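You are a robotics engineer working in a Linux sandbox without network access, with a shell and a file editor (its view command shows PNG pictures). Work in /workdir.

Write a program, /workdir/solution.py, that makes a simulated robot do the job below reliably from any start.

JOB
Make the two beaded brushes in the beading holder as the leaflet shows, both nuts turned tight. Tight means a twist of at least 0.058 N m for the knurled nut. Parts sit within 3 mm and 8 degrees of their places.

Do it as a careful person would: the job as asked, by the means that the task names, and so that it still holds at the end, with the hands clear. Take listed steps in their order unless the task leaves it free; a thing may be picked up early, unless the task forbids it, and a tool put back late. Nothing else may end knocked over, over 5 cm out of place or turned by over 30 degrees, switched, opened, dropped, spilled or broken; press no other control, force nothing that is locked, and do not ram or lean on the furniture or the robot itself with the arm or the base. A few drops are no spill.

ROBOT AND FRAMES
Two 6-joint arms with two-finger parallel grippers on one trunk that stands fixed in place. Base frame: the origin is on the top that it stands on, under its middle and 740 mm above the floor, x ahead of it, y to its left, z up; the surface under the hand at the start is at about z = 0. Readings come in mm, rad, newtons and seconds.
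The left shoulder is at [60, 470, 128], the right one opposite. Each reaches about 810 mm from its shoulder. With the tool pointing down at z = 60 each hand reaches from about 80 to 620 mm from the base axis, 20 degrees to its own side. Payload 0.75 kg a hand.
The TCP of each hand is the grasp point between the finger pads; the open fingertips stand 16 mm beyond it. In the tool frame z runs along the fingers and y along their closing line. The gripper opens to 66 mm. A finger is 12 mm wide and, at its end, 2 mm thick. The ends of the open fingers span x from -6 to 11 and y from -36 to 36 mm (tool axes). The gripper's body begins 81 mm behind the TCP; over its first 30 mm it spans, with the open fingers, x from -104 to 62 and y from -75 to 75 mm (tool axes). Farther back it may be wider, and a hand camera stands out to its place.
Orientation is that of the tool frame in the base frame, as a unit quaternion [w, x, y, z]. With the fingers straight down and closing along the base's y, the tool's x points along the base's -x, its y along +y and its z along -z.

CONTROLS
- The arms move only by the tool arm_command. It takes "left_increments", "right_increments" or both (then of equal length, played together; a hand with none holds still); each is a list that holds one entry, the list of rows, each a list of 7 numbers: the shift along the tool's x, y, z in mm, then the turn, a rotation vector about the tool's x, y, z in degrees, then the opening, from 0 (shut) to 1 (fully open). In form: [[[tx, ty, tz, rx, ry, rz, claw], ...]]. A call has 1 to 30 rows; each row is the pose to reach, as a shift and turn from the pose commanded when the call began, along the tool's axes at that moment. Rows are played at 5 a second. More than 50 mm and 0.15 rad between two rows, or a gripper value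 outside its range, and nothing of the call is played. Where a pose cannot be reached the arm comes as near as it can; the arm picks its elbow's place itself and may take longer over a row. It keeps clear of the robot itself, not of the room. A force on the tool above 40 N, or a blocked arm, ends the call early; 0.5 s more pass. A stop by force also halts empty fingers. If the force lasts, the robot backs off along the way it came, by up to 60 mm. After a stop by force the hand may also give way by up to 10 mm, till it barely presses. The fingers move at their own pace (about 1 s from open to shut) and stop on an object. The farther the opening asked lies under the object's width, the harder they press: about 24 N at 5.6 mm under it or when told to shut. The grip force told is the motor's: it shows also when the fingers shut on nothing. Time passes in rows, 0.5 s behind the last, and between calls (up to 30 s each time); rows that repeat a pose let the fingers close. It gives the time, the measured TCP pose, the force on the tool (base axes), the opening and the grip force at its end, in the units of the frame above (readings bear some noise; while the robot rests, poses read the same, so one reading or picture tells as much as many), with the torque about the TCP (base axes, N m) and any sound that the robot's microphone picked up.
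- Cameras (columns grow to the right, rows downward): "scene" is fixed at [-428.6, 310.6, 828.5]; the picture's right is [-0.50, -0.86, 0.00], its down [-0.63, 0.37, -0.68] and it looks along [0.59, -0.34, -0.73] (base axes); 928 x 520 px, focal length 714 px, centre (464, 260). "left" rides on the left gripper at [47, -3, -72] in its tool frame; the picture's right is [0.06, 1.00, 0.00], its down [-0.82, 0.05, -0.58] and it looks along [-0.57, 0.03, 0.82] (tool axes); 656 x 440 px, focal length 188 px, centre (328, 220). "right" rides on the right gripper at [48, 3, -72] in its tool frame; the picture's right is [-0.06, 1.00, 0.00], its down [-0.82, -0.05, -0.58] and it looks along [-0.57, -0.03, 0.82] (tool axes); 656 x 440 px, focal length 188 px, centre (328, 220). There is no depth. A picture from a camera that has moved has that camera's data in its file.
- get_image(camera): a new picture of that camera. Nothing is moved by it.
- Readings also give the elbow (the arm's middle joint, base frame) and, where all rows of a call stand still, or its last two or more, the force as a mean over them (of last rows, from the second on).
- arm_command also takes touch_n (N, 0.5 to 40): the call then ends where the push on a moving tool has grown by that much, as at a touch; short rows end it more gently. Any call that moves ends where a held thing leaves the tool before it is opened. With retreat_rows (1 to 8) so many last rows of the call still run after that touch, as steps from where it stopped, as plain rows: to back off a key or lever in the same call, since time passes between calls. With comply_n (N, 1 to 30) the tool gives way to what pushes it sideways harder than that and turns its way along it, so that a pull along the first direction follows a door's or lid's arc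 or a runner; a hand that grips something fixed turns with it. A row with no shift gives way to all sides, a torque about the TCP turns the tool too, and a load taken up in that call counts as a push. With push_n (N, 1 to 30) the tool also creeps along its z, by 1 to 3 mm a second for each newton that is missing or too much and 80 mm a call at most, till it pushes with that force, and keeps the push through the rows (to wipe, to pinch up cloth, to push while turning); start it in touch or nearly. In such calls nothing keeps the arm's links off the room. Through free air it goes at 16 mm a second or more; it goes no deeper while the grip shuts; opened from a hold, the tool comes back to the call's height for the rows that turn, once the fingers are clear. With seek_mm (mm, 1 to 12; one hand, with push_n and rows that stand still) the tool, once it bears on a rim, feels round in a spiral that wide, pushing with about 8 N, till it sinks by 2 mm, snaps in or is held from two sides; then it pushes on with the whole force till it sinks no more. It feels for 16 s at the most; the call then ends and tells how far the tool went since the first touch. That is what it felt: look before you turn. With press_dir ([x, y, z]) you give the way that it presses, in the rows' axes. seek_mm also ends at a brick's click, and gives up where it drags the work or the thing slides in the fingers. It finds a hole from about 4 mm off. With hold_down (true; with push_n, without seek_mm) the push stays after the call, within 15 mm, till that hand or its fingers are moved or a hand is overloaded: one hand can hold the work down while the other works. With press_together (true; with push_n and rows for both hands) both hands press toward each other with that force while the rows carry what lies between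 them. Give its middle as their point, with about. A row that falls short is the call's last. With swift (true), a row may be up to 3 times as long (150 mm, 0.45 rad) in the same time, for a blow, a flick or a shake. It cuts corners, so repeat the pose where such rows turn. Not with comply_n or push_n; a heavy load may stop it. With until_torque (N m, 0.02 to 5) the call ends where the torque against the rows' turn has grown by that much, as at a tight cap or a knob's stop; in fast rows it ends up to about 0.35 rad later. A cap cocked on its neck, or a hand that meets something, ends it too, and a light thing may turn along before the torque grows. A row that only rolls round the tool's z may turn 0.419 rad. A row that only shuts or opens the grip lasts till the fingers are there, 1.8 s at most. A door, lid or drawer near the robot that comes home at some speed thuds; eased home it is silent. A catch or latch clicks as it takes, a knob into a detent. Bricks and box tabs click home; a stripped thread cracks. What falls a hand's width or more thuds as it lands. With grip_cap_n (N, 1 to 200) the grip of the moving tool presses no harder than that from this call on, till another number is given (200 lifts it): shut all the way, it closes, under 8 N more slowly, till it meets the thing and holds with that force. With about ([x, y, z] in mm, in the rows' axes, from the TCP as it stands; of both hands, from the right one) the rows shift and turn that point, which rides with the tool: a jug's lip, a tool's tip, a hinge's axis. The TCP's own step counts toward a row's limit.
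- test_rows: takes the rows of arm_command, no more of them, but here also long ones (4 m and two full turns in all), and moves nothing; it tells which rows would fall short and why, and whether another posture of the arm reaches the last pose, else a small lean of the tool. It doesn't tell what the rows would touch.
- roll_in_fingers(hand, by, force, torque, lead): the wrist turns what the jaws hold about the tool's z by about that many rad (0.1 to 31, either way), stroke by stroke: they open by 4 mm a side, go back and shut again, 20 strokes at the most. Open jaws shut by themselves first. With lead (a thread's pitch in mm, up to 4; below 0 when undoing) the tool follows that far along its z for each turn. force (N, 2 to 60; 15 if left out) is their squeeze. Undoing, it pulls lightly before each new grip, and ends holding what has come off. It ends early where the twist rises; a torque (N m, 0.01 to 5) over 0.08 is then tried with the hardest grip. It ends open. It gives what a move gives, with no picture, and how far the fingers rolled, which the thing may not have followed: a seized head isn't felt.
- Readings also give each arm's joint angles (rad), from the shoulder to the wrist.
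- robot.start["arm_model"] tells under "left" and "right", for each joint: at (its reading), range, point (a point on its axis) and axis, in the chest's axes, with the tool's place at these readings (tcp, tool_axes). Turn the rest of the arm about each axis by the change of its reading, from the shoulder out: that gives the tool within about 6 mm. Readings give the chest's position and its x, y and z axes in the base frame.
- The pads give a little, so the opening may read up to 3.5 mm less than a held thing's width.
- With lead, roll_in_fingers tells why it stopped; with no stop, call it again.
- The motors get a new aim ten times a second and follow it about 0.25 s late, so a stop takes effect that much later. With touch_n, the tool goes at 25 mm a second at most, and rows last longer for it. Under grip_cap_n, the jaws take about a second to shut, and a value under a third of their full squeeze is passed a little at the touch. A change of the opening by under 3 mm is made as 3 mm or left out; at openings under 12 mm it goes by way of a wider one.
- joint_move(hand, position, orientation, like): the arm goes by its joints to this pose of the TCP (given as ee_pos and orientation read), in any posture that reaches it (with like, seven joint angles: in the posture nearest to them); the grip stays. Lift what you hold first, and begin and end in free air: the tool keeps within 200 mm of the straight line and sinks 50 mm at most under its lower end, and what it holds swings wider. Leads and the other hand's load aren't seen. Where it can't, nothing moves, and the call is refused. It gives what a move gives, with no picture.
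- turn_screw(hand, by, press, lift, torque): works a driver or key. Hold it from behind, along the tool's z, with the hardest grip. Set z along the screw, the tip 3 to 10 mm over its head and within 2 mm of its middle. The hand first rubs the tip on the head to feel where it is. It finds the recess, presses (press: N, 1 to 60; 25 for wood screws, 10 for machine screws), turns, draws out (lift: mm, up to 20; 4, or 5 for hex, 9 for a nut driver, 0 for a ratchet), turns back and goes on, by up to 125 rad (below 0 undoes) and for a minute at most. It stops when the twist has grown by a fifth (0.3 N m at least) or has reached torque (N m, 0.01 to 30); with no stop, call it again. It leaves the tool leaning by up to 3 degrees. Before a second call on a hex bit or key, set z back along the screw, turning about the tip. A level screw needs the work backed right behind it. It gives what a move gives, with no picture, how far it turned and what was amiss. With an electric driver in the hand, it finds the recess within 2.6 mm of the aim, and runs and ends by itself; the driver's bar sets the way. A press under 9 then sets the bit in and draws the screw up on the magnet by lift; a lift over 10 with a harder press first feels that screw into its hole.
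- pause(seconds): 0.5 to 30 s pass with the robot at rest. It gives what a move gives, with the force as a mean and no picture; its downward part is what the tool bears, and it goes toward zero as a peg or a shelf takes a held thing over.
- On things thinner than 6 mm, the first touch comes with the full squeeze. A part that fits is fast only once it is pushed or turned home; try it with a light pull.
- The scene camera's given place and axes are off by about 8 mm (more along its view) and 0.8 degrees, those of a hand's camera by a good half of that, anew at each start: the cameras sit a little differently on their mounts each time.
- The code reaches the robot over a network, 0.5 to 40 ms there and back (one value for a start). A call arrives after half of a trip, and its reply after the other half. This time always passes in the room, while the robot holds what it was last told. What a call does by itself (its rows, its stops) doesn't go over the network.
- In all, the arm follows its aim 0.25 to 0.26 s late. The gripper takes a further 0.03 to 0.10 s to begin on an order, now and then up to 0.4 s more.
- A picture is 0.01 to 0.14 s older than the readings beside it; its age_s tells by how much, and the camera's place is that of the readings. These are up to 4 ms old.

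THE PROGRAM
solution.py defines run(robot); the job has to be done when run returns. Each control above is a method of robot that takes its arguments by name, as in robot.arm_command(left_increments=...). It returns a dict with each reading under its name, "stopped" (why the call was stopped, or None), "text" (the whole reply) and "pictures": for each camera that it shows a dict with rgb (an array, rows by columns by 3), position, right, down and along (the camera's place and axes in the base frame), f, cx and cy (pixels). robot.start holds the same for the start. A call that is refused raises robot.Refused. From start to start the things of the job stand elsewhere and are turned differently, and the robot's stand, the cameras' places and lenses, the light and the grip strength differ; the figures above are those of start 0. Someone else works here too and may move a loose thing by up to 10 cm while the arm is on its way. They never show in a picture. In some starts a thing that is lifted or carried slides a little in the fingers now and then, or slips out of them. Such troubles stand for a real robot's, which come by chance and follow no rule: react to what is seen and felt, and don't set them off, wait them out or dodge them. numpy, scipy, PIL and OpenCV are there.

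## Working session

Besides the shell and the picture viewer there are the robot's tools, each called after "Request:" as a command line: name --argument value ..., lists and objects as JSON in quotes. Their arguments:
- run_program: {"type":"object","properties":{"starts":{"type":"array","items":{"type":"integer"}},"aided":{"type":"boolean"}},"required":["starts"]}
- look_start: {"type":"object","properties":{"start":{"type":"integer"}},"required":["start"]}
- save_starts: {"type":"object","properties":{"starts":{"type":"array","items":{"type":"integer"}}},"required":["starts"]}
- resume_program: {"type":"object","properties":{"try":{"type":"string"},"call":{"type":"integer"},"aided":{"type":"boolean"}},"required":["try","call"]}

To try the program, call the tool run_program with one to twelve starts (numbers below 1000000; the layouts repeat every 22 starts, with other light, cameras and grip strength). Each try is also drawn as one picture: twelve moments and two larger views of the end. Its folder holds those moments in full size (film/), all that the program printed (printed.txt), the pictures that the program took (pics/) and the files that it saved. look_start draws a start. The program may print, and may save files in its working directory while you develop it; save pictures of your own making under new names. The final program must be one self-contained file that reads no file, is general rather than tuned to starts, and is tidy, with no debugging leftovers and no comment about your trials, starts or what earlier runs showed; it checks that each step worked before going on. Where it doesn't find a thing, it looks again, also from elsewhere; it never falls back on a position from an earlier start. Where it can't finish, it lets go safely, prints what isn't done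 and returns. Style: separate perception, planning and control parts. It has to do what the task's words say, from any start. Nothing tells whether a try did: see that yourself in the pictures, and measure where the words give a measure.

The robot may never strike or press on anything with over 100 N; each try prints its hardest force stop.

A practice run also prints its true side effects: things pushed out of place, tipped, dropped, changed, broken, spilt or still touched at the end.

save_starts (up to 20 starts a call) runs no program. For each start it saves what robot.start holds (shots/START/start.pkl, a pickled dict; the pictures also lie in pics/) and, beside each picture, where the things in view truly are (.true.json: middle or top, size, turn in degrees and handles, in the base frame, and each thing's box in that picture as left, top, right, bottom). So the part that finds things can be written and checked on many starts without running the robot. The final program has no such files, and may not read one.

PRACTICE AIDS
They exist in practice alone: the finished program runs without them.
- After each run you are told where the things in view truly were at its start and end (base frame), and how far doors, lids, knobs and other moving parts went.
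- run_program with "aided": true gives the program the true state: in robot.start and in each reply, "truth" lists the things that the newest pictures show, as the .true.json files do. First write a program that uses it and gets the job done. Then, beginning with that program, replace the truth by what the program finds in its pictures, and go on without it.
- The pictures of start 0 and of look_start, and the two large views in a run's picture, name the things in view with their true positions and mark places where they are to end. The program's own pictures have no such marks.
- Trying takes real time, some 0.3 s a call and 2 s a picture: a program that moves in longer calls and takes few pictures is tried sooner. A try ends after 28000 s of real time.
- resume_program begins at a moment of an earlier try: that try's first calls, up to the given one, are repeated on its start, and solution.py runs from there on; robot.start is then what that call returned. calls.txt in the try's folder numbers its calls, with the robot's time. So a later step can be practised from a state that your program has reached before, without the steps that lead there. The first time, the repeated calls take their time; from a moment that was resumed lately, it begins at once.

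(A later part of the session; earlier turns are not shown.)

```bash
cd /workdir && ls && wc -l src/*.py
```

```text
build.py
calib.pkl
devhook.py
dv.py
e1.py
e2.py
e3.py
e4.py
e5.py
e6.py
e7.py
fx.pkl
kin.pkl
load.py
old
pics
plot.py
runs
sheet.py
shots
solution.py
src
start0
t1.py
t10.py
t11.py
t12.py
t2.py
t3.py
t4.py
t5.py
t6.py
t7.py
t8.py
t9.py
v
  166 src/00_head.py
  141 src/10_facts.py
  102 src/20_kinematics.py
  146 src/30_vision.py
  216 src/32_station.py
  251 src/34_parts.py
  136 src/36_stock.py
  173 src/40_paths.py
   83 src/42_grasps.py
  171 src/50_control.py
   79 src/60_bench.py
 1664 total
```

```bash
cd /workdir && cat src/00_head.py src/10_facts.py src/20_kinematics.py
```

```text
"""Makes the two beaded brushes in the beading holder.

Parts of this file:
  GEOMETRY    poses and simple solids
  FACTS       sizes of the things, and the leaflet's recipe
  KINEMATICS  the arm's model and its calibration
  PERCEPTION  finding the station, the leaflet, the parts and what a hand holds
  PLANNING    clearance, paths and grasps
  CONTROL     moving the arms
  JOB         the steps of the leaflet, each one checked

Lengths are in mm and angles in rad. A pose is a 4 x 4 matrix; most functions take stacks of them.
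"""
import itertools
from copy import copy
from dataclasses import dataclass, field, replace
from functools import cached_property

import cv2
import numpy as np
from scipy import ndimage
from scipy.sparse.csgraph import dijkstra
from scipy.spatial.transform import Rotation


class Trouble(Exception):
    """A step has not worked."""


# ======================================================================================================
# GEOMETRY
# ======================================================================================================

X, Y, Z = 0, 1, 2
DEG = np.pi / 180
UP = np.array([0.0, 0.0, 1.0])


def shift(x=0.0, y=0.0, z=0.0):
    """The pose that is only shifted."""
    offset = np.stack(np.broadcast_arrays(x, y, z), axis=-1)
    pose = np.tile(np.eye(4), offset.shape[:-1] + (1, 1))
    pose[..., :3, 3] = offset
    return pose


def turn(axis, angle):
    """The pose that is only turned about the x, y or z axis."""
    pose = shift(np.zeros(np.shape(angle)))
    i, j = (axis + 1) % 3, (axis + 2) % 3
    pose[..., i, i] = pose[..., j, j] = np.cos(angle)
    pose[..., j, i] = np.sin(angle)
    pose[..., i, j] = -np.sin(angle)
    return pose


def on_table(x, y, yaw, z=0.0):
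    return shift(x, y, z) @ turn(Z, yaw)


def nudge(step):
    """The pose given by six numbers: a shift and a rotation vector."""
    step = np.asarray(step, float)
    pose = shift(step[..., 0], step[..., 1], step[..., 2])
    turns = Rotation.from_rotvec(step[..., 3:].reshape(-1, 3)).as_matrix()
    pose[..., :3, :3] = turns.reshape(step.shape[:-1] + (3, 3))
    return pose


def gap(first, second):
    """The six numbers that nudge the first pose into the second."""
    between = inverse(first) @ second
    turns = Rotation.from_matrix(between[..., :3, :3].reshape(-1, 3, 3)).as_rotvec()
    return np.concatenate([place(between), turns.reshape(between.shape[:-2] + (3,))], axis=-1)


def inverse(pose):
    result = np.array(pose)
    result[..., :3, :3] = np.swapaxes(pose[..., :3, :3], -1, -2)
    result[..., :3, 3] = -np.einsum("...ij,...j->...i", result[..., :3, :3], place(pose))
    return result


def place(pose):
    return pose[..., :3, 3]


def axis_of(pose, axis):
    return pose[..., :3, axis]


def carry(pose, points):
    """Points that are given in the frame of a pose, in the frame that the pose is given in."""
    return np.asarray(points, float) @ np.swapaxes(pose[..., :3, :3], -1, -2) + place(pose)[..., None, :]


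def length(vectors):
    return np.linalg.norm(vectors, axis=-1)


def unit(vectors):
    return vectors / np.maximum(length(vectors), 1e-9)[..., None]


def wrap(angle, period=2 * np.pi):
    return (angle + period / 2) % period - period / 2


def heading(vectors):
    return np.arctan2(vectors[..., 1], vectors[..., 0])


def slant(vectors):
    """The angle between unit vectors and the vertical."""
    return np.arccos(np.clip(vectors[..., 2], -1, 1))


def pointing(position, direction):
    """A pose whose z axis has this direction and whose y axis is level."""
    return on_table(*position[:2], heading(direction), position[2]) @ turn(Y, slant(unit(direction)))


def grid(*axes):
    """All combinations of the given values, one in each row."""
    return np.stack(np.meshgrid(*map(np.atleast_1d, axes), indexing="ij"), axis=-1).reshape(-1, len(axes)) * 1.0


def slopes(function, values, step=1e-4):
    """The value of a function that takes stacks of vectors, and its Jacobian."""
    results = function(values + np.vstack([np.zeros(len(values)), step * np.eye(len(values))]))
    return results[0], np.moveaxis(results[1:] - results[0], 0, -1) / step


@dataclass
class Solid:
    """A box, or a cylinder about its z axis, given by its middle and its half sizes."""
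    name: str
    pose: np.ndarray
    half: tuple
    round: bool = False

    def moved(self, pose):
        return replace(self, pose=pose @ self.pose)


def block(name, x, y, size, bottom=0.0):
    return Solid(name, shift(x, y, bottom + size[2] / 2), tuple(np.divide(size, 2)))


def cylinder(name, start, end, radius):
    start, end = np.array(start, float), np.array(end, float)
    return Solid(name, pointing((start + end) / 2, end - start), (radius, radius, length(end - start) / 2), True)


def distances(solids, points):
    """How far the points lie outside each solid; the solids run along the last axis."""
    inward = inverse(np.array([solid.pose for solid in solids])).astype(np.float32)
    half = np.array([solid.half for solid in solids], np.float32)
    is_round = np.array([solid.round for solid in solids])
    flat = np.asarray(points, np.float32).reshape(-1, 3)
    x, y, z = (np.abs(flat @ inward[:, k, :3].T + inward[:, k, 3]) for k in (X, Y, Z))
    x[:, is_round], y[:, is_round] = np.sqrt(x[:, is_round] ** 2 + y[:, is_round] ** 2), 0
    x, y, z = x - half[:, X], y - half[:, Y], z - half[:, Z]
    outside = np.sqrt(np.maximum(x, 0) ** 2 + np.maximum(y, 0) ** 2 + np.maximum(z, 0) ** 2)
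    inside = np.minimum(np.maximum(np.maximum(x, y), z), 0)
    return (outside + inside).reshape(np.shape(points)[:-1] + (len(solids),))
# ======================================================================================================
# FACTS
# ======================================================================================================

# The station: the holder, the pin board and the brush rest. Its frame lies on the table under the
# holder's middle; seen from the holder's label, x points away and y to the left.
HOLDER_TOP = 67.6
HOLDER = block("holder", 0, 0, (59.8, 169.7, HOLDER_TOP))
BOARD = block("board", 0, 275, (109.6, 269.2, 8))
REST = block("rest", 12.3, -235, (144.8, 149.7, 5.2))
WOODWORK = (HOLDER, BOARD, REST)
SOCKET_SIZE = (16.8, 27.8)
SOCKET_Y = {"left": 42.0, "right": -42.0}
FITTINGS = (
    [block("bracket", 0, y, (22, 20, 6)) for y in (-95, 95)]
    + [cylinder("pin", (x, 275 + y, 8), (x, 275 + y, 17), 1.5) for x, y in grid((-29, 29), np.arange(-108, 109, 54))]
    + [block("notch", 53, y, (10, 18, 28)) for y in (-197, -273)]
)

# The leaflet stands like an easel. Its frame lies under its middle, and its face looks toward -x.
LEAFLET_WIDTH, LEAFLET_DEPTH, LEAFLET_HEIGHT, LEAFLET_LEAN = 420.0, 193.0, 265.0, 26 * DEG
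LEAFLET_SLOPE = LEAFLET_HEIGHT / np.cos(LEAFLET_LEAN)
LEAFLET_FOOT = shift(-LEAFLET_DEPTH / 2) @ turn(Y, LEAFLET_LEAN)
LEAFLET = (
    Solid("leaflet", LEAFLET_FOOT @ shift(10, 0, LEAFLET_SLOPE / 2), (10, LEAFLET_WIDTH / 2, LEAFLET_SLOPE / 2)),
    block("leaflet", 62, 0, (70, LEAFLET_WIDTH, LEAFLET_HEIGHT)),
    block("leaflet", 20, 0, (130, LEAFLET_WIDTH, 100)),
)

# The robot's own post, in the base frame, and the foot of an arm, about its shoulder.
POST = (
    cylinder("post", (0, 0, 0), (0, 0, 36), 51),
    cylinder("post", (3, 0, 0), (3, 0, 100), 38),
    cylinder("post", (10, 0, 90), (-160, 0, 570), 21),
)
ARM_FOOT = (
    cylinder("foot", (0, 0, 0), (0, 0, 25), 110),
    cylinder("foot", (0, 0, 0), (0, 0, 85), 98),
    cylinder("foot", (0, 0, 0), (0, 0, 155), 62),
    block("foot", -130, 0, (130, 96, 55)),
)

FULL_OPENING = 66.0
FINGERTIP = np.array([4.0, 0.0, 16.0])


def rings(*profile, squash=1.0):
    """Corners of a turned body about z, from pairs of radius and z; squash narrows it along x."""
    angles = np.linspace(0, 2 * np.pi, 28, endpoint=False)
    return np.vstack([np.c_[r * squash * np.cos(angles), r * np.sin(angles), np.full(len(angles), z)] for r, z in profile])


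@dataclass(frozen=True, eq=False)
class Shape:
    """A thing made of convex pieces, with its bore or rod along z. Width is what the fingers span;
    mouths are the ends of z at which a bore opens."""
    width: float
    height: float
    pieces: tuple
    mouths: tuple = (-1, 1)

    @cached_property
    def corners(self):
        return np.vstack(self.pieces)

    def reach_down(self, pose):
        """How far it reaches below its frame's origin."""
        return -(pose[..., 2, :3] @ self.corners.T).min(axis=-1)

    def resting(self, turns, x, y, floor):
        """Poses, turned like these, in which it touches a level floor."""
        return shift(x, y, floor + self.reach_down(turns)) @ turns


ROUND = Shape(21, 18, (rings(*[(np.sqrt(10.4 ** 2 - z ** 2), z) for z in np.linspace(-9, 9, 11)]),))
DISC = Shape(24, 10, (rings((10.6, -5), (11.8, -3.4), (11.8, 3.4), (10.6, 5)),))
BARREL = Shape(17, 20, (rings(*[(8.5 - 0.022 * z ** 2, z) for z in np.linspace(-10, 10, 7)]),))
CUBE = Shape(16, 16, (np.vstack([grid(*[(-h, h) for h in half]) for half in np.eye(3) + 6.9]),))
NUT = Shape(17, 17, (rings((7.2, -8.5), (8.5, -5), (8.5, 4), (6.5, 8.5)),), mouths=(-1,))
BORE_RADIUS, BORE_MOUTH_DEPTH = 2.7, 1.0

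# A brush's frame has the rod along z and the head wide along y; in a socket it is level with the holder's top.
COLLAR_TOP, ROD_TIP, HEAD_LENGTH = 4.4, 76.0, 59.0
BRISTLES = rings((12.8, -26.5), (13.3, -42), (11.5, -52), (7.5, -57), (3, -HEAD_LENGTH), squash=0.58)
FERRULE = rings((13.2, -26.5), (13.2, 1.4), squash=0.6)
COLLAR = rings((13.5, 1.4), (13.5, COLLAR_TOP))
ROD = rings((2, COLLAR_TOP), (2, ROD_TIP))
BRUSH = Shape(4, ROD_TIP + HEAD_LENGTH, (BRISTLES, FERRULE, COLLAR, ROD), mouths=())
BRISTLES_MIDDLE = -41.0
CRADLES = shift(-1.5, np.array([-197, -273]), 26) @ turn(Y, np.pi / 2)
SOCKET_PLAY = 11 * DEG

THREAD_PITCH = 0.7
TIGHT_TWIST = 0.058

# Tints as ranges of hue (degrees) and of strength, measured from the table's colour; see chroma().
TINTS = {
    "wood": ((-47, -19), (0.24, 0.57)), "pale": ((-8, 75), (0.09, 0.3)), "golden": ((-88, -49), (0.33, 2)),
    "pink": ((11, 34), (0.33, 0.9)), "purple": ((45, 75), (0.38, 2)), "blue": ((95, 130), (0.35, 2)),
    "teal": ((155, 195), (0.3, 2)), "green": ((-145, -110), (0.3, 2)), "red": ((-12, 9), (0.7, 2)),
    "brown": ((-19, 2), (0.27, 0.5)),
}


@dataclass(frozen=True, eq=False)
class Kind:
    """A sort of loose thing, with a tint for each piece of its shape."""
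    name: str
    shape: Shape
    tints: tuple

    @property
    def tint(self):
        return self.tints[0]


KINDS = {name: Kind(name, shape, tuple(tints.split())) for name, shape, tints in (
    ("pink round bead", ROUND, "pink"), ("blue round bead", ROUND, "blue"), ("red round bead", ROUND, "red"),
    ("gold disc bead", DISC, "golden"), ("silver disc bead", DISC, "pale"),
    ("white cube bead", CUBE, "pale"), ("teal cube bead", CUBE, "teal"), ("green cube bead", CUBE, "green"),
    ("purple barrel bead", BARREL, "purple"), ("yellow barrel bead", BARREL, "golden"),
    ("knurled nut", NUT, "golden"),
    ("pink blush brush", BRUSH, "pink pale pale pale"), ("brown contour brush", BRUSH, "brown golden golden pale"))}

# The leaflet's steps: what goes into or onto each socket, from the bottom up. Cubes end square with the holder.
RECIPE = {side: [KINDS[name] for name in names] for side, names in {
    "left": ("pink blush brush", "pink round bead", "gold disc bead", "white cube bead", "purple barrel bead", "knurled nut"),
    "right": ("brown contour brush", "teal cube bead", "yellow barrel bead", "silver disc bead", "blue round bead", "knurled nut"),
}.items()}
STEPS = [(side, level) for level in range(len(RECIPE["left"])) for side in RECIPE]


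def stack_height(side, level):
    """How high the parts below a level reach over the holder's top."""
    return COLLAR_TOP + sum(kind.shape.height for kind in RECIPE[side][1:level])


def seat(side, level):
    """Where a part belongs, in the station's frame."""
    height = stack_height(side, level) + RECIPE[side][level].shape.height / 2 if level else 0.0
    return shift(0, SOCKET_Y[side], HOLDER_TOP + height)
# ======================================================================================================
# KINEMATICS
# ======================================================================================================

JOINTS = [0, 1, 3, 4, 5, 6]
TOOL_ALONG_ARM = turn(Y, np.pi / 2)


class Chain:
    """An arm with a waist, a shoulder, an elbow and a wrist whose three axes meet."""

    def __init__(self, model, chest_height):
        points = np.array(model["point"])
        self.base = shift(*points[1] + chest_height * UP)
        upper = points[3] - points[1]
        self.upper = length(upper)
        self.fore = length(points[5] - points[3])
        self.hand = length(model["tcp"] - points[5])
        self.mirror = np.sign(model["axis"][0][Z])
        outward = np.cross(model["axis"][1], UP)
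        self.crank = np.arctan2(upper @ outward, upper[Z]) - model["at"][1]
        self.limits = np.array(model["range"])[JOINTS].T

    @property
    def shoulder(self):
        return place(self.base)

    def frames(self, joints):
        """The elbow's place, the wrist's place and the tool's pose."""
        waist, shoulder, elbow, roll, bend, spin = np.moveaxis(joints, -1, 0)
        plane = self.base @ turn(Z, self.mirror * waist)
        at_elbow = plane @ turn(Y, shoulder + self.crank) @ shift(z=self.upper)
        at_wrist = at_elbow @ turn(Y, elbow - self.crank - np.pi / 2) @ shift(self.fore)
        hand = at_wrist @ turn(X, self.mirror * roll) @ turn(Y, bend) @ turn(X, self.mirror * spin)
        return place(at_elbow), place(at_wrist), hand @ shift(self.hand) @ TOOL_ALONG_ARM

    def tool(self, joints):
        return self.frames(joints)[2]

    def solve(self, tool):
        """The joint angles for a pose of the tool, with the elbow up; NaN where it is out of reach."""
        tool = inverse(self.base) @ tool
        wrist = place(tool) - self.hand * axis_of(tool, Z)
        span, rise = length(wrist), np.arctan2(wrist[..., Z], length(wrist[..., :2]))
        with np.errstate(invalid="ignore"):
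            at_shoulder = np.arccos((self.upper ** 2 + span ** 2 - self.fore ** 2) / (2 * self.upper * span))
            at_wrist = np.arccos((self.fore ** 2 + span ** 2 - self.upper ** 2) / (2 * self.fore * span))
        shoulder, dip = np.pi / 2 - rise - at_shoulder - self.crank, at_wrist - rise
        hand = turn(Y, -dip) @ turn(Z, -heading(wrist)) @ tool @ TOOL_ALONG_ARM.T
        return np.stack([
            self.mirror * heading(wrist), shoulder, dip - shoulder + np.pi / 2,
            self.mirror * np.arctan2(hand[..., 1, 0], -hand[..., 2, 0]),
            np.arccos(np.clip(hand[..., 0, 0], -1, 1)),
            self.mirror * np.arctan2(hand[..., 0, 1], hand[..., 0, 2])], axis=-1)

    def ease(self, joints):
        """How far a posture lies from the joints' ends, a stretched elbow and a straight wrist."""
        low = np.maximum(self.limits[0] + 0.09, (-2.6, -1.0, 0.6, -2.0, 0.3, -np.inf))
        high = np.minimum(self.limits[1] - 0.09, (2.6, 1.2, 2.8, 2.0, np.inf, np.inf))
        return np.nan_to_num(np.minimum(joints - low, high - joints).min(axis=-1), nan=-1.0)

    def weight(self, joints):
        """The torque (N m) that the arm's own weight puts on each joint."""
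        step = 1e-4
        elbow, wrist, tool = self.frames(joints[..., None, :] + np.vstack([np.zeros(6), step * np.eye(6)]))
        hand = place(tool @ shift(5, 0, -110))
        energy = 9.81e-3 * (0.72 * elbow[..., Z] + 0.65 * wrist[..., Z] + 0.6 * hand[..., Z])
        return (energy[..., :1] - energy[..., 1:]) / step


class Calibration:
    """What lies between an arm's readings and the truth: each joint's zero and its flex under the arm's
    weight, the seat of the hand's camera, and the stand of the arm's foot."""
    ZEROS, FLEX, SEAT, STAND = slice(0, 6), slice(6, 12), slice(12, 18), slice(18, 24)
    SPREAD = np.r_[[2 * DEG] * 6, 1e-6, 5e-4, 1e-3, 4e-3, 4e-3, 1e-6,
                   [5.0] * 3, [0.5 * DEG] * 3, 3.5, 3.5, 2.0, 0.45 * DEG, 0.45 * DEG, 1e-6]

    def __init__(self, nominal, given_seat):
        self.nominal, self.given_seat = nominal, given_seat
        self.chain = copy(nominal)
        self.values = np.zeros(len(self.SPREAD))

    def adopt(self, values):
        self.values = values
        self.chain.base = self.nominal.base @ nudge(values[self.STAND])

    def error(self, joints, values=None):
        """True joint angles less those read."""
        values = self.values if values is None else values
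        return values[..., self.ZEROS] + values[..., self.FLEX] * self.nominal.weight(joints)

    def as_read(self, joints):
        return joints - self.error(joints - self.error(joints))

    def seat(self, values=None):
        """The camera's pose in the tool frame."""
        return self.given_seat @ nudge((self.values if values is None else values)[..., self.SEAT])

    def camera(self, joints_read, values=None):
        values = self.values if values is None else values
        stand = self.nominal.base @ nudge(values[..., self.STAND]) @ inverse(self.nominal.base)
        return stand @ self.nominal.tool(joints_read + self.error(joints_read, values)) @ self.seat(values)
```

```bash
cd /workdir && cat src/30_vision.py src/32_station.py
```

```text
# ======================================================================================================
# PERCEPTION: pictures
# ======================================================================================================

def picture_pose(picture):
    """The camera's pose as the picture tells it: x to the right, y down, z along the view."""
    pose = shift(*picture["position"])
    pose[:3, :3] = Rotation.from_matrix(np.stack([picture[k] for k in ("right", "down", "along")], 1)).as_matrix()
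    return pose


def chroma(rgb):
    """The logarithms of red and of blue over green; shade leaves them nearly as they are."""
    logs = np.log(rgb + 8.0)
    return logs[..., ::2] - logs[..., 1:2]


class Colours:
    """Colours that are scaled so that the table in full light is (100, 100, 100)."""

    def __init__(self, values):
        self.values, self.tint, self.light = values, chroma(values), values.mean(axis=-1)
        self.hue, self.strength = heading(self.tint) / DEG, length(self.tint)

    def are(self, name):
        """Whether they have one of the TINTS, or the table's own."""
        if name == "table":
            return (length((self.tint - (0.01, -0.02)) / (0.08, 0.13)) < 1) & (self.light > 30) & (self.light < 145)
        (low, high), (least, most) = TINTS[name]
        return (((self.hue - low) % 360 < high - low) & (self.strength > least) & (self.strength < most)
                & (self.light > (48 if name == "pale" else 24)))

    @cached_property
    def backdrop(self):
        return self.are("table") | self.are("wood")

    @cached_property
    def black(self):
        """The robot's own colour."""
        return (self.light < 24) | ((self.light < 38) & ~self.backdrop & (self.strength < 0.27))


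def table_colour(rgb, seed=None):
    """The colour of the table, which is the greenest of the large areas, in this camera's cast."""
    pixels = cv2.blur(rgb, (3, 3))[::3, ::3].reshape(-1, 3).astype(np.float32)
    pixels = pixels[pixels.mean(axis=1) > 60]
    tints = chroma(pixels)
    if seed is None:
        low, high = np.percentile(tints[:, 0], (2, 8))
        seed = np.median(pixels[(tints[:, 0] >= low) & (tints[:, 0] <= high)], axis=0)
    for _ in range(4):
        near = length((tints - chroma(seed)) / (0.05, 0.09)) < 1
        if near.sum() > 600:
            seed = np.median(pixels[near], axis=0)
    return seed


@dataclass
class View:
    """A picture with its camera. Colours are judged against the table's."""
    rgb: np.ndarray
    focal: float
    centre: np.ndarray
    pose: np.ndarray
    table: np.ndarray

    @classmethod
    def of(cls, picture, pose, table=None):
        centre = np.array([picture["cx"], picture["cy"]]) - 0.5
        return cls(picture["rgb"], picture["f"], centre, pose, table_colour(picture["rgb"], table))

    @cached_property
    def colour(self):
        return cv2.GaussianBlur(self.rgb.astype(np.float32), (0, 0), 0.6) * np.float32(100 / self.table)

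    @cached_property
    def colours(self):
        return Colours(cv2.GaussianBlur(self.colour, (0, 0), 0.7))

    @property
    def eye(self):
        return place(self.pose)

    def seen_from(self, frame):
        """The same picture with its camera's pose given in another frame."""
        view = copy(self)
        view.pose = inverse(frame) @ self.pose
        return view

    def project(self, points, pose=None):
        """Pixels of points in the base frame; NaN for those behind the camera."""
        local = carry(inverse(self.pose if pose is None else pose), points)
        depth = np.where(local[..., 2:] > 5, local[..., 2:], np.nan)
        return local[..., :2] / depth * self.focal + self.centre

    def rays(self, pixels):
        flat = (np.asarray(pixels) - self.centre) / self.focal
        return unit(np.concatenate([flat, np.ones_like(flat[..., :1])], axis=-1) @ self.pose[:3, :3].T)

    def at_height(self, pixels, z):
        """Where the pixels' rays meet a level plane."""
        rays = self.rays(pixels)
        return self.eye + rays * ((z - self.eye[Z]) / rays[..., Z])[..., None]

    def shows(self, pixels, border=0):
        return np.all((pixels >= border) & (pixels <= np.array(self.rgb.shape[1::-1]) - 1 - border), axis=-1)


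def sample(image, pixels):
    """The image's values at these pixels, and zero outside it."""
    pixels = np.nan_to_num(pixels, nan=-9.0).clip(-9, 9999).astype(np.float32)
    rows = pixels.reshape(-1, pixels.shape[-2], 2)
    values = cv2.remap(np.asarray(image, np.float32), rows, None, cv2.INTER_LINEAR)
    return values.reshape(pixels.shape[:-1] + image.shape[2:])


EDGE_STEP = 0.5


def profiles(view, pixels, normals, reach):
    """Colours along lines across an outline: the offsets, and for each offset the colour a little
    inside it, just inside it, just outside it and a little outside it."""
    offsets = np.arange(-reach - 2, reach + 2.01, EDGE_STEP)
    colours = sample(view.colour, pixels[:, None] + offsets[:, None] * normals[:, None])
    return offsets[4:-4], (colours[:, :-8], colours[:, 3:-5], colours[:, 5:-3], colours[:, 8:])


def best_edges(offsets, strength, allowed, least):
    """On each line, the offset of the strongest allowed edge, nearer ones being preferred, or NaN."""
    before, here, after = strength[:, :-2], strength[:, 1:-1], strength[:, 2:]
    peaks = allowed[:, 1:-1] & (here >= before) & (here >= after) & (here > least)
    best = np.argmax(peaks * here * np.exp(-0.5 * (offsets[1:-1] / offsets[-1]) ** 2), axis=1)
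    pick = np.arange(len(best)), best
    bend = np.minimum(before[pick] - 2 * here[pick] + after[pick], -1e-6)
    return np.where(peaks[pick], offsets[1:-1][best] + 0.5 * EDGE_STEP * (before[pick] - after[pick]) / bend, np.nan)


def robust_fit(residuals, values, prior, scale, rounds=4):
    """Values near zero (prior: their inverse covariance) that make most residuals small.
    Gives them, the residuals, and the normal equations of the residuals alone."""
    for _ in range(rounds):
        errors, jacobian = map(np.nan_to_num, slopes(residuals, values))
        weighted = jacobian.T / (scale ** 2 + errors ** 2)
        information, pull = weighted @ jacobian, weighted @ (jacobian @ values - errors)
        values = np.linalg.solve(information + prior, pull)
    return values, residuals(values[None])[0], (information, pull)
# ======================================================================================================
# PERCEPTION: the station, the leaflet and the cameras' true poses
# ======================================================================================================

def rim(solid, margin, z, spacing=22.0):
    """Points round a block's outline, that far outside it, at a height."""
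    half = np.add(solid.half[:2], margin)
    xs, ys = (np.linspace(-h, h, int(2 * h / spacing) + 2) for h in half)
    points = np.vstack([grid(xs, (-half[Y], half[Y]), z), grid((-half[X], half[X]), ys[1:-1], z)])
    return points + place(solid.pose) * (1, 1, 0)


def top_of(solid):
    return place(solid.pose)[Z] + solid.half[Z]


WOOD_INSIDE = np.vstack([rim(solid, -margin, top_of(solid)) for solid in WOODWORK for margin in (6, 22)])
WOOD_OUTSIDE = np.vstack([rim(solid, 10, 0) for solid in WOODWORK])
LEAFLET_INSIDE = carry(LEAFLET_FOOT, grid(0, np.linspace(-1, 1, 11) * (LEAFLET_WIDTH / 2 - 5), (6, 25, 90, 190, 285)))
LEAFLET_OUTSIDE = np.vstack([
    grid(-LEAFLET_DEPTH / 2 - np.array([6, 25]), np.linspace(-1, 1, 11) * LEAFLET_WIDTH / 2, 0),
    grid(-LEAFLET_DEPTH / 2 + np.array([0, 20, 40]), np.array([-1, 1]) * (LEAFLET_WIDTH / 2 + 6), 0)])


def evidence(view, material):
    """Images that speak for a thing of this material, and for the free table beside it."""
    thing, table = (view.colours.are(name).astype(np.float32) for name in (material, "table"))
    return thing - table, table - 0.5 * thing


def find_on_table(views, material, inside, outside, around, reach, swing):
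    """The pose of a large thing on the table, from points that lie on it and beside it. The search
    spans +-reach and +-swing about a pose. Also gives the pictures' support for it, from -1 to 1."""
    images = [evidence(view, material) for view in views]
    cell, yaw_step = 20.0, 8 * DEG

    def support(points, side):
        points = carry(around, points)
        return sum(sample(image[side], view.project(points)) for view, image in zip(views, images))

    def marks(trials):
        poses = on_table(*trials.T)
        return support(carry(poses, inside), 0).mean(axis=-1) + support(carry(poses, outside), 1).mean(axis=-1)

    cells = np.arange(-45, 46) * cell
    plane = grid(cells, cells, 0).reshape(len(cells), len(cells), 3)
    layers = [(support(plane + z * UP, side) / len(points), points[points[:, Z] == z])
              for side, points in enumerate((inside, outside)) for z in np.unique(points[:, Z])]
    rough = []
    for yaw in np.arange(-swing, swing + 1e-6, yaw_step):
        total = sum(np.roll(layer, (-round(x / cell), -round(y / cell)), axis=(0, 1))
                    for layer, points in layers for x, y, _ in carry(turn(Z, yaw), points))
        total[length(plane) > reach] = -np.inf
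        rough.append((total.max(), *plane.reshape(-1, 3)[np.argmax(total), :2], yaw))
    fine = []
    for _, *best in sorted(rough)[-4:]:
        for size in (0.6, 0.3, 0.15, 0.07):
            trials = best + grid(*[np.arange(-2, 3)] * 3) * (cell, cell, yaw_step) * size
            scores = marks(trials)
            best = trials[scores > scores.max() - 1e-3].mean(axis=0)
        fine.append((scores.max(), *best))
    score, *best = max(fine)
    return around @ on_table(*best), score / (2 * len(views))


def find_station(views):
    return find_on_table(views, "wood", WOOD_INSIDE, WOOD_OUTSIDE, np.eye(4), 450, np.pi)


def find_leaflet(scene, station):
    """The leaflet's pose in the station's frame; it stands behind the station and faces it."""
    scene = scene.seen_from(station)
    fix = fix_camera(scene, scene.pose, SCENE_CAMERA_SPREAD, True)
    views = [replace(scene, pose=fix.pose) if fix else scene]
    return find_on_table(views, "pale", LEAFLET_INSIDE, LEAFLET_OUTSIDE, shift(270), 230, 40 * DEG)


def floor_under(station, spot):
    """The height of the table or the woodwork at a place."""
    local = carry(inverse(station), [spot])[0]
    return max([0.0] + [top_of(solid) for solid in WOODWORK if np.all(np.abs(local - place(solid.pose))[:2] < solid.half[:2])])


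def station_edges():
    """Points on the woodwork's edges and the sockets' rims: places, directions, the normals of the
    two faces that meet there, and whether each is on a socket."""
    rows, axes = [], np.eye(3)

    def add(middle, along, half, first, second, is_socket, spacing):
        for t in np.linspace(-1, 1, int(2 * half / spacing)) * (half - 3):
            rows.append((middle + t * along, along, first, second, is_socket))

    for solid, k, u, v in itertools.product(WOODWORK, (X, Y, Z), (-1, 1), (-1, 1)):
        i, j = (k + 1) % 3, (k + 2) % 3
        middle = place(solid.pose) + axes[i] * u * solid.half[i] + axes[j] * v * solid.half[j]
        add(middle, axes[k], solid.half[k], axes[i] * u, axes[j] * v, False, 6 if solid is HOLDER else 10)
    for y, k, u in itertools.product(SOCKET_Y.values(), (X, Y), (-1, 1)):
        middle = (0, y, HOLDER_TOP) + axes[1 - k] * u * SOCKET_SIZE[1 - k] / 2
        add(middle, axes[k], SOCKET_SIZE[k] / 2, UP, -axes[1 - k] * u, True, 4)
    return [np.array(column) for column in zip(*rows)]


STATION_EDGES = station_edges()


def match_station(view, camera, reach, open_sockets):
    """Edge points of the station with the pixels and normals at which the picture shows them.
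    The camera's pose is given in the station's frame."""
    points, along, first, second, is_socket = STATION_EDGES
    facing = [np.sum((place(camera) - points) * normal, axis=1) > 0 for normal in (first, second)]
    pixels = view.project(points, camera)
    seen = np.where(is_socket, facing[0] & open_sockets, facing[0] != facing[1]) & view.shows(pixels, 5)
    if not seen.any():
        return points[seen], pixels[seen], pixels[seen]
    points, pixels, is_socket = points[seen], pixels[seen], is_socket[seen, None]
    outward = second[seen] + np.where(is_socket, 0, first[seen])
    normals = unit(view.project(points + 0.1 * along[seen], camera) - pixels)[:, ::-1] * (-1, 1)
    normals *= np.sign(np.sum((view.project(points + 0.1 * outward, camera) - pixels) * normals, axis=1))[:, None]
    offsets, (inner, before, after, outer) = profiles(view, pixels, normals, reach)
    drop, red_inside, red_outside = before - after, chroma(inner)[..., 0], chroma(outer)[..., 0]
    into_socket = (red_outside > 0.15) & (outer.sum(axis=-1) < 0.75 * inner.sum(axis=-1))
    onto_table = (red_outside < 0.13) & (outer.mean(axis=-1) > 32)
    found = best_edges(offsets, np.where(is_socket, drop.mean(axis=-1), drop[..., 0] - drop[..., 1]),
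                       (red_inside > 0.2) & np.where(is_socket, into_socket, onto_table), 3.0)
    good = np.isfinite(found)
    return points[good], (pixels + found[:, None] * normals)[good], normals[good]


def rough_camera(view, camera, covariance):
    """The nudge, among those likely, that lays the woodwork best over the wood in the picture."""
    images = [cv2.GaussianBlur(image, (0, 0), 1.5) for image in evidence(view, "wood")]
    random, mean, spread = np.random.default_rng(0), np.zeros(6), covariance
    for _ in range(7):
        trials = random.multivariate_normal(mean, spread, 500)
        marks = sum(sample(image, view.project(points, camera @ nudge(trials))).sum(axis=-1)
                    for image, points in zip(images, (WOOD_INSIDE, WOOD_OUTSIDE)))
        marks -= 0.5 * np.sum(trials @ np.linalg.inv(covariance) * trials, axis=1)
        best = trials[np.argsort(marks)[-40:]]
        mean, spread = best.mean(axis=0), 1.5 * np.cov(best.T) + 1e-3 * covariance
    return mean


@dataclass
class Fix:
    """A hand camera's pose in the station's frame, measured in one picture."""
    pose: np.ndarray
    covariance: np.ndarray


def fix_camera(view, camera, covariance, open_sockets):
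    """Measures the camera's pose from the station's edges, starting at a guess; None if it can't."""
    rough = np.trace(covariance[3:, 3:]) > (0.8 * DEG) ** 2
    values, prior = rough_camera(view, camera, covariance) if rough else np.zeros(6), np.linalg.inv(covariance)
    for reach in (9, 6, 4, 2.5, 2) if rough else (5, 3, 2):
        points, pixels, normals = match_station(view, camera @ nudge(values), reach, open_sockets)
        if len(points) < 25:
            return None
        values, errors, (information, pull) = robust_fit(
            lambda v: np.sum((view.project(points, camera @ nudge(v)) - pixels) * normals, axis=-1),
            values, prior, 0.25 * reach)
    if np.mean(np.abs(errors) < 0.8) < 0.7:
        return None
    spread = np.linalg.inv(information + 0.01 * prior)
    return Fix(camera @ nudge(spread @ (pull + 0.01 * prior @ values)), spread)


SCENE_CAMERA_SPREAD = np.diag(np.r_[[6.0] * 3, [0.5 * DEG] * 3] ** 2)
CAMERA_JITTER = np.diag(np.r_[[0.3] * 3, [0.08 * DEG] * 3] ** 2)


class Surveyor:
    """Finds the station's pose and the arms' calibrations together, from fixes of the hand cameras."""
    STATION_SPREAD = np.array([20.0, 20.0, 2.5 * DEG])

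    def __init__(self, station, calibrations):
        self.guess, self.calibrations, self.fixes = station, calibrations, []
        self.spread = np.concatenate([self.STATION_SPREAD] + [Calibration.SPREAD] * len(calibrations))
        self.values, self.covariance = np.zeros(len(self.spread)), np.diag(self.spread ** 2)

    def station(self, values=None):
        values = self.values if values is None else values
        return self.guess @ on_table(values[..., 0], values[..., 1], values[..., 2])

    def share(self, hand):
        first = 3 + len(Calibration.SPREAD) * list(self.calibrations).index(hand)
        return slice(first, first + len(Calibration.SPREAD))

    def camera(self, hand, joints_read, values):
        """A camera's pose in the station's frame."""
        own = values[..., self.share(hand)]
        return inverse(self.station(values)) @ self.calibrations[hand].camera(joints_read, own)

    def expect(self, hand, joints_read):
        """Where the camera should be, and how surely."""
        pose = self.camera(hand, joints_read, self.values)
        _, jacobian = slopes(lambda v: gap(pose, self.camera(hand, joints_read, v)), self.values)
        return pose, jacobian @ self.covariance @ jacobian.T + CAMERA_JITTER

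    def add(self, hand, joints_read, fix):
        self.fixes.append((hand, joints_read, fix))
        for _ in range(3):
            information, pull = np.diag(self.spread ** -2), -self.values / self.spread ** 2
            for hand, joints_read, fix in self.fixes:
                error, jacobian = slopes(lambda v: gap(fix.pose, self.camera(hand, joints_read, v)), self.values)
                weight = np.linalg.inv(fix.covariance + CAMERA_JITTER)
                if self.count(hand) > 3 and fix is not self.fixes[-1][2]:
                    weight /= 1 + error @ weight @ error / 40
                information += jacobian.T @ weight @ jacobian
                pull -= jacobian.T @ weight @ error
            self.covariance = np.linalg.inv(information)
            self.values = self.values + self.covariance @ pull
        for hand, calibration in self.calibrations.items():
            calibration.adopt(self.values[self.share(hand)])

    def count(self, hand):
        return sum(entry[0] == hand for entry in self.fixes)
```

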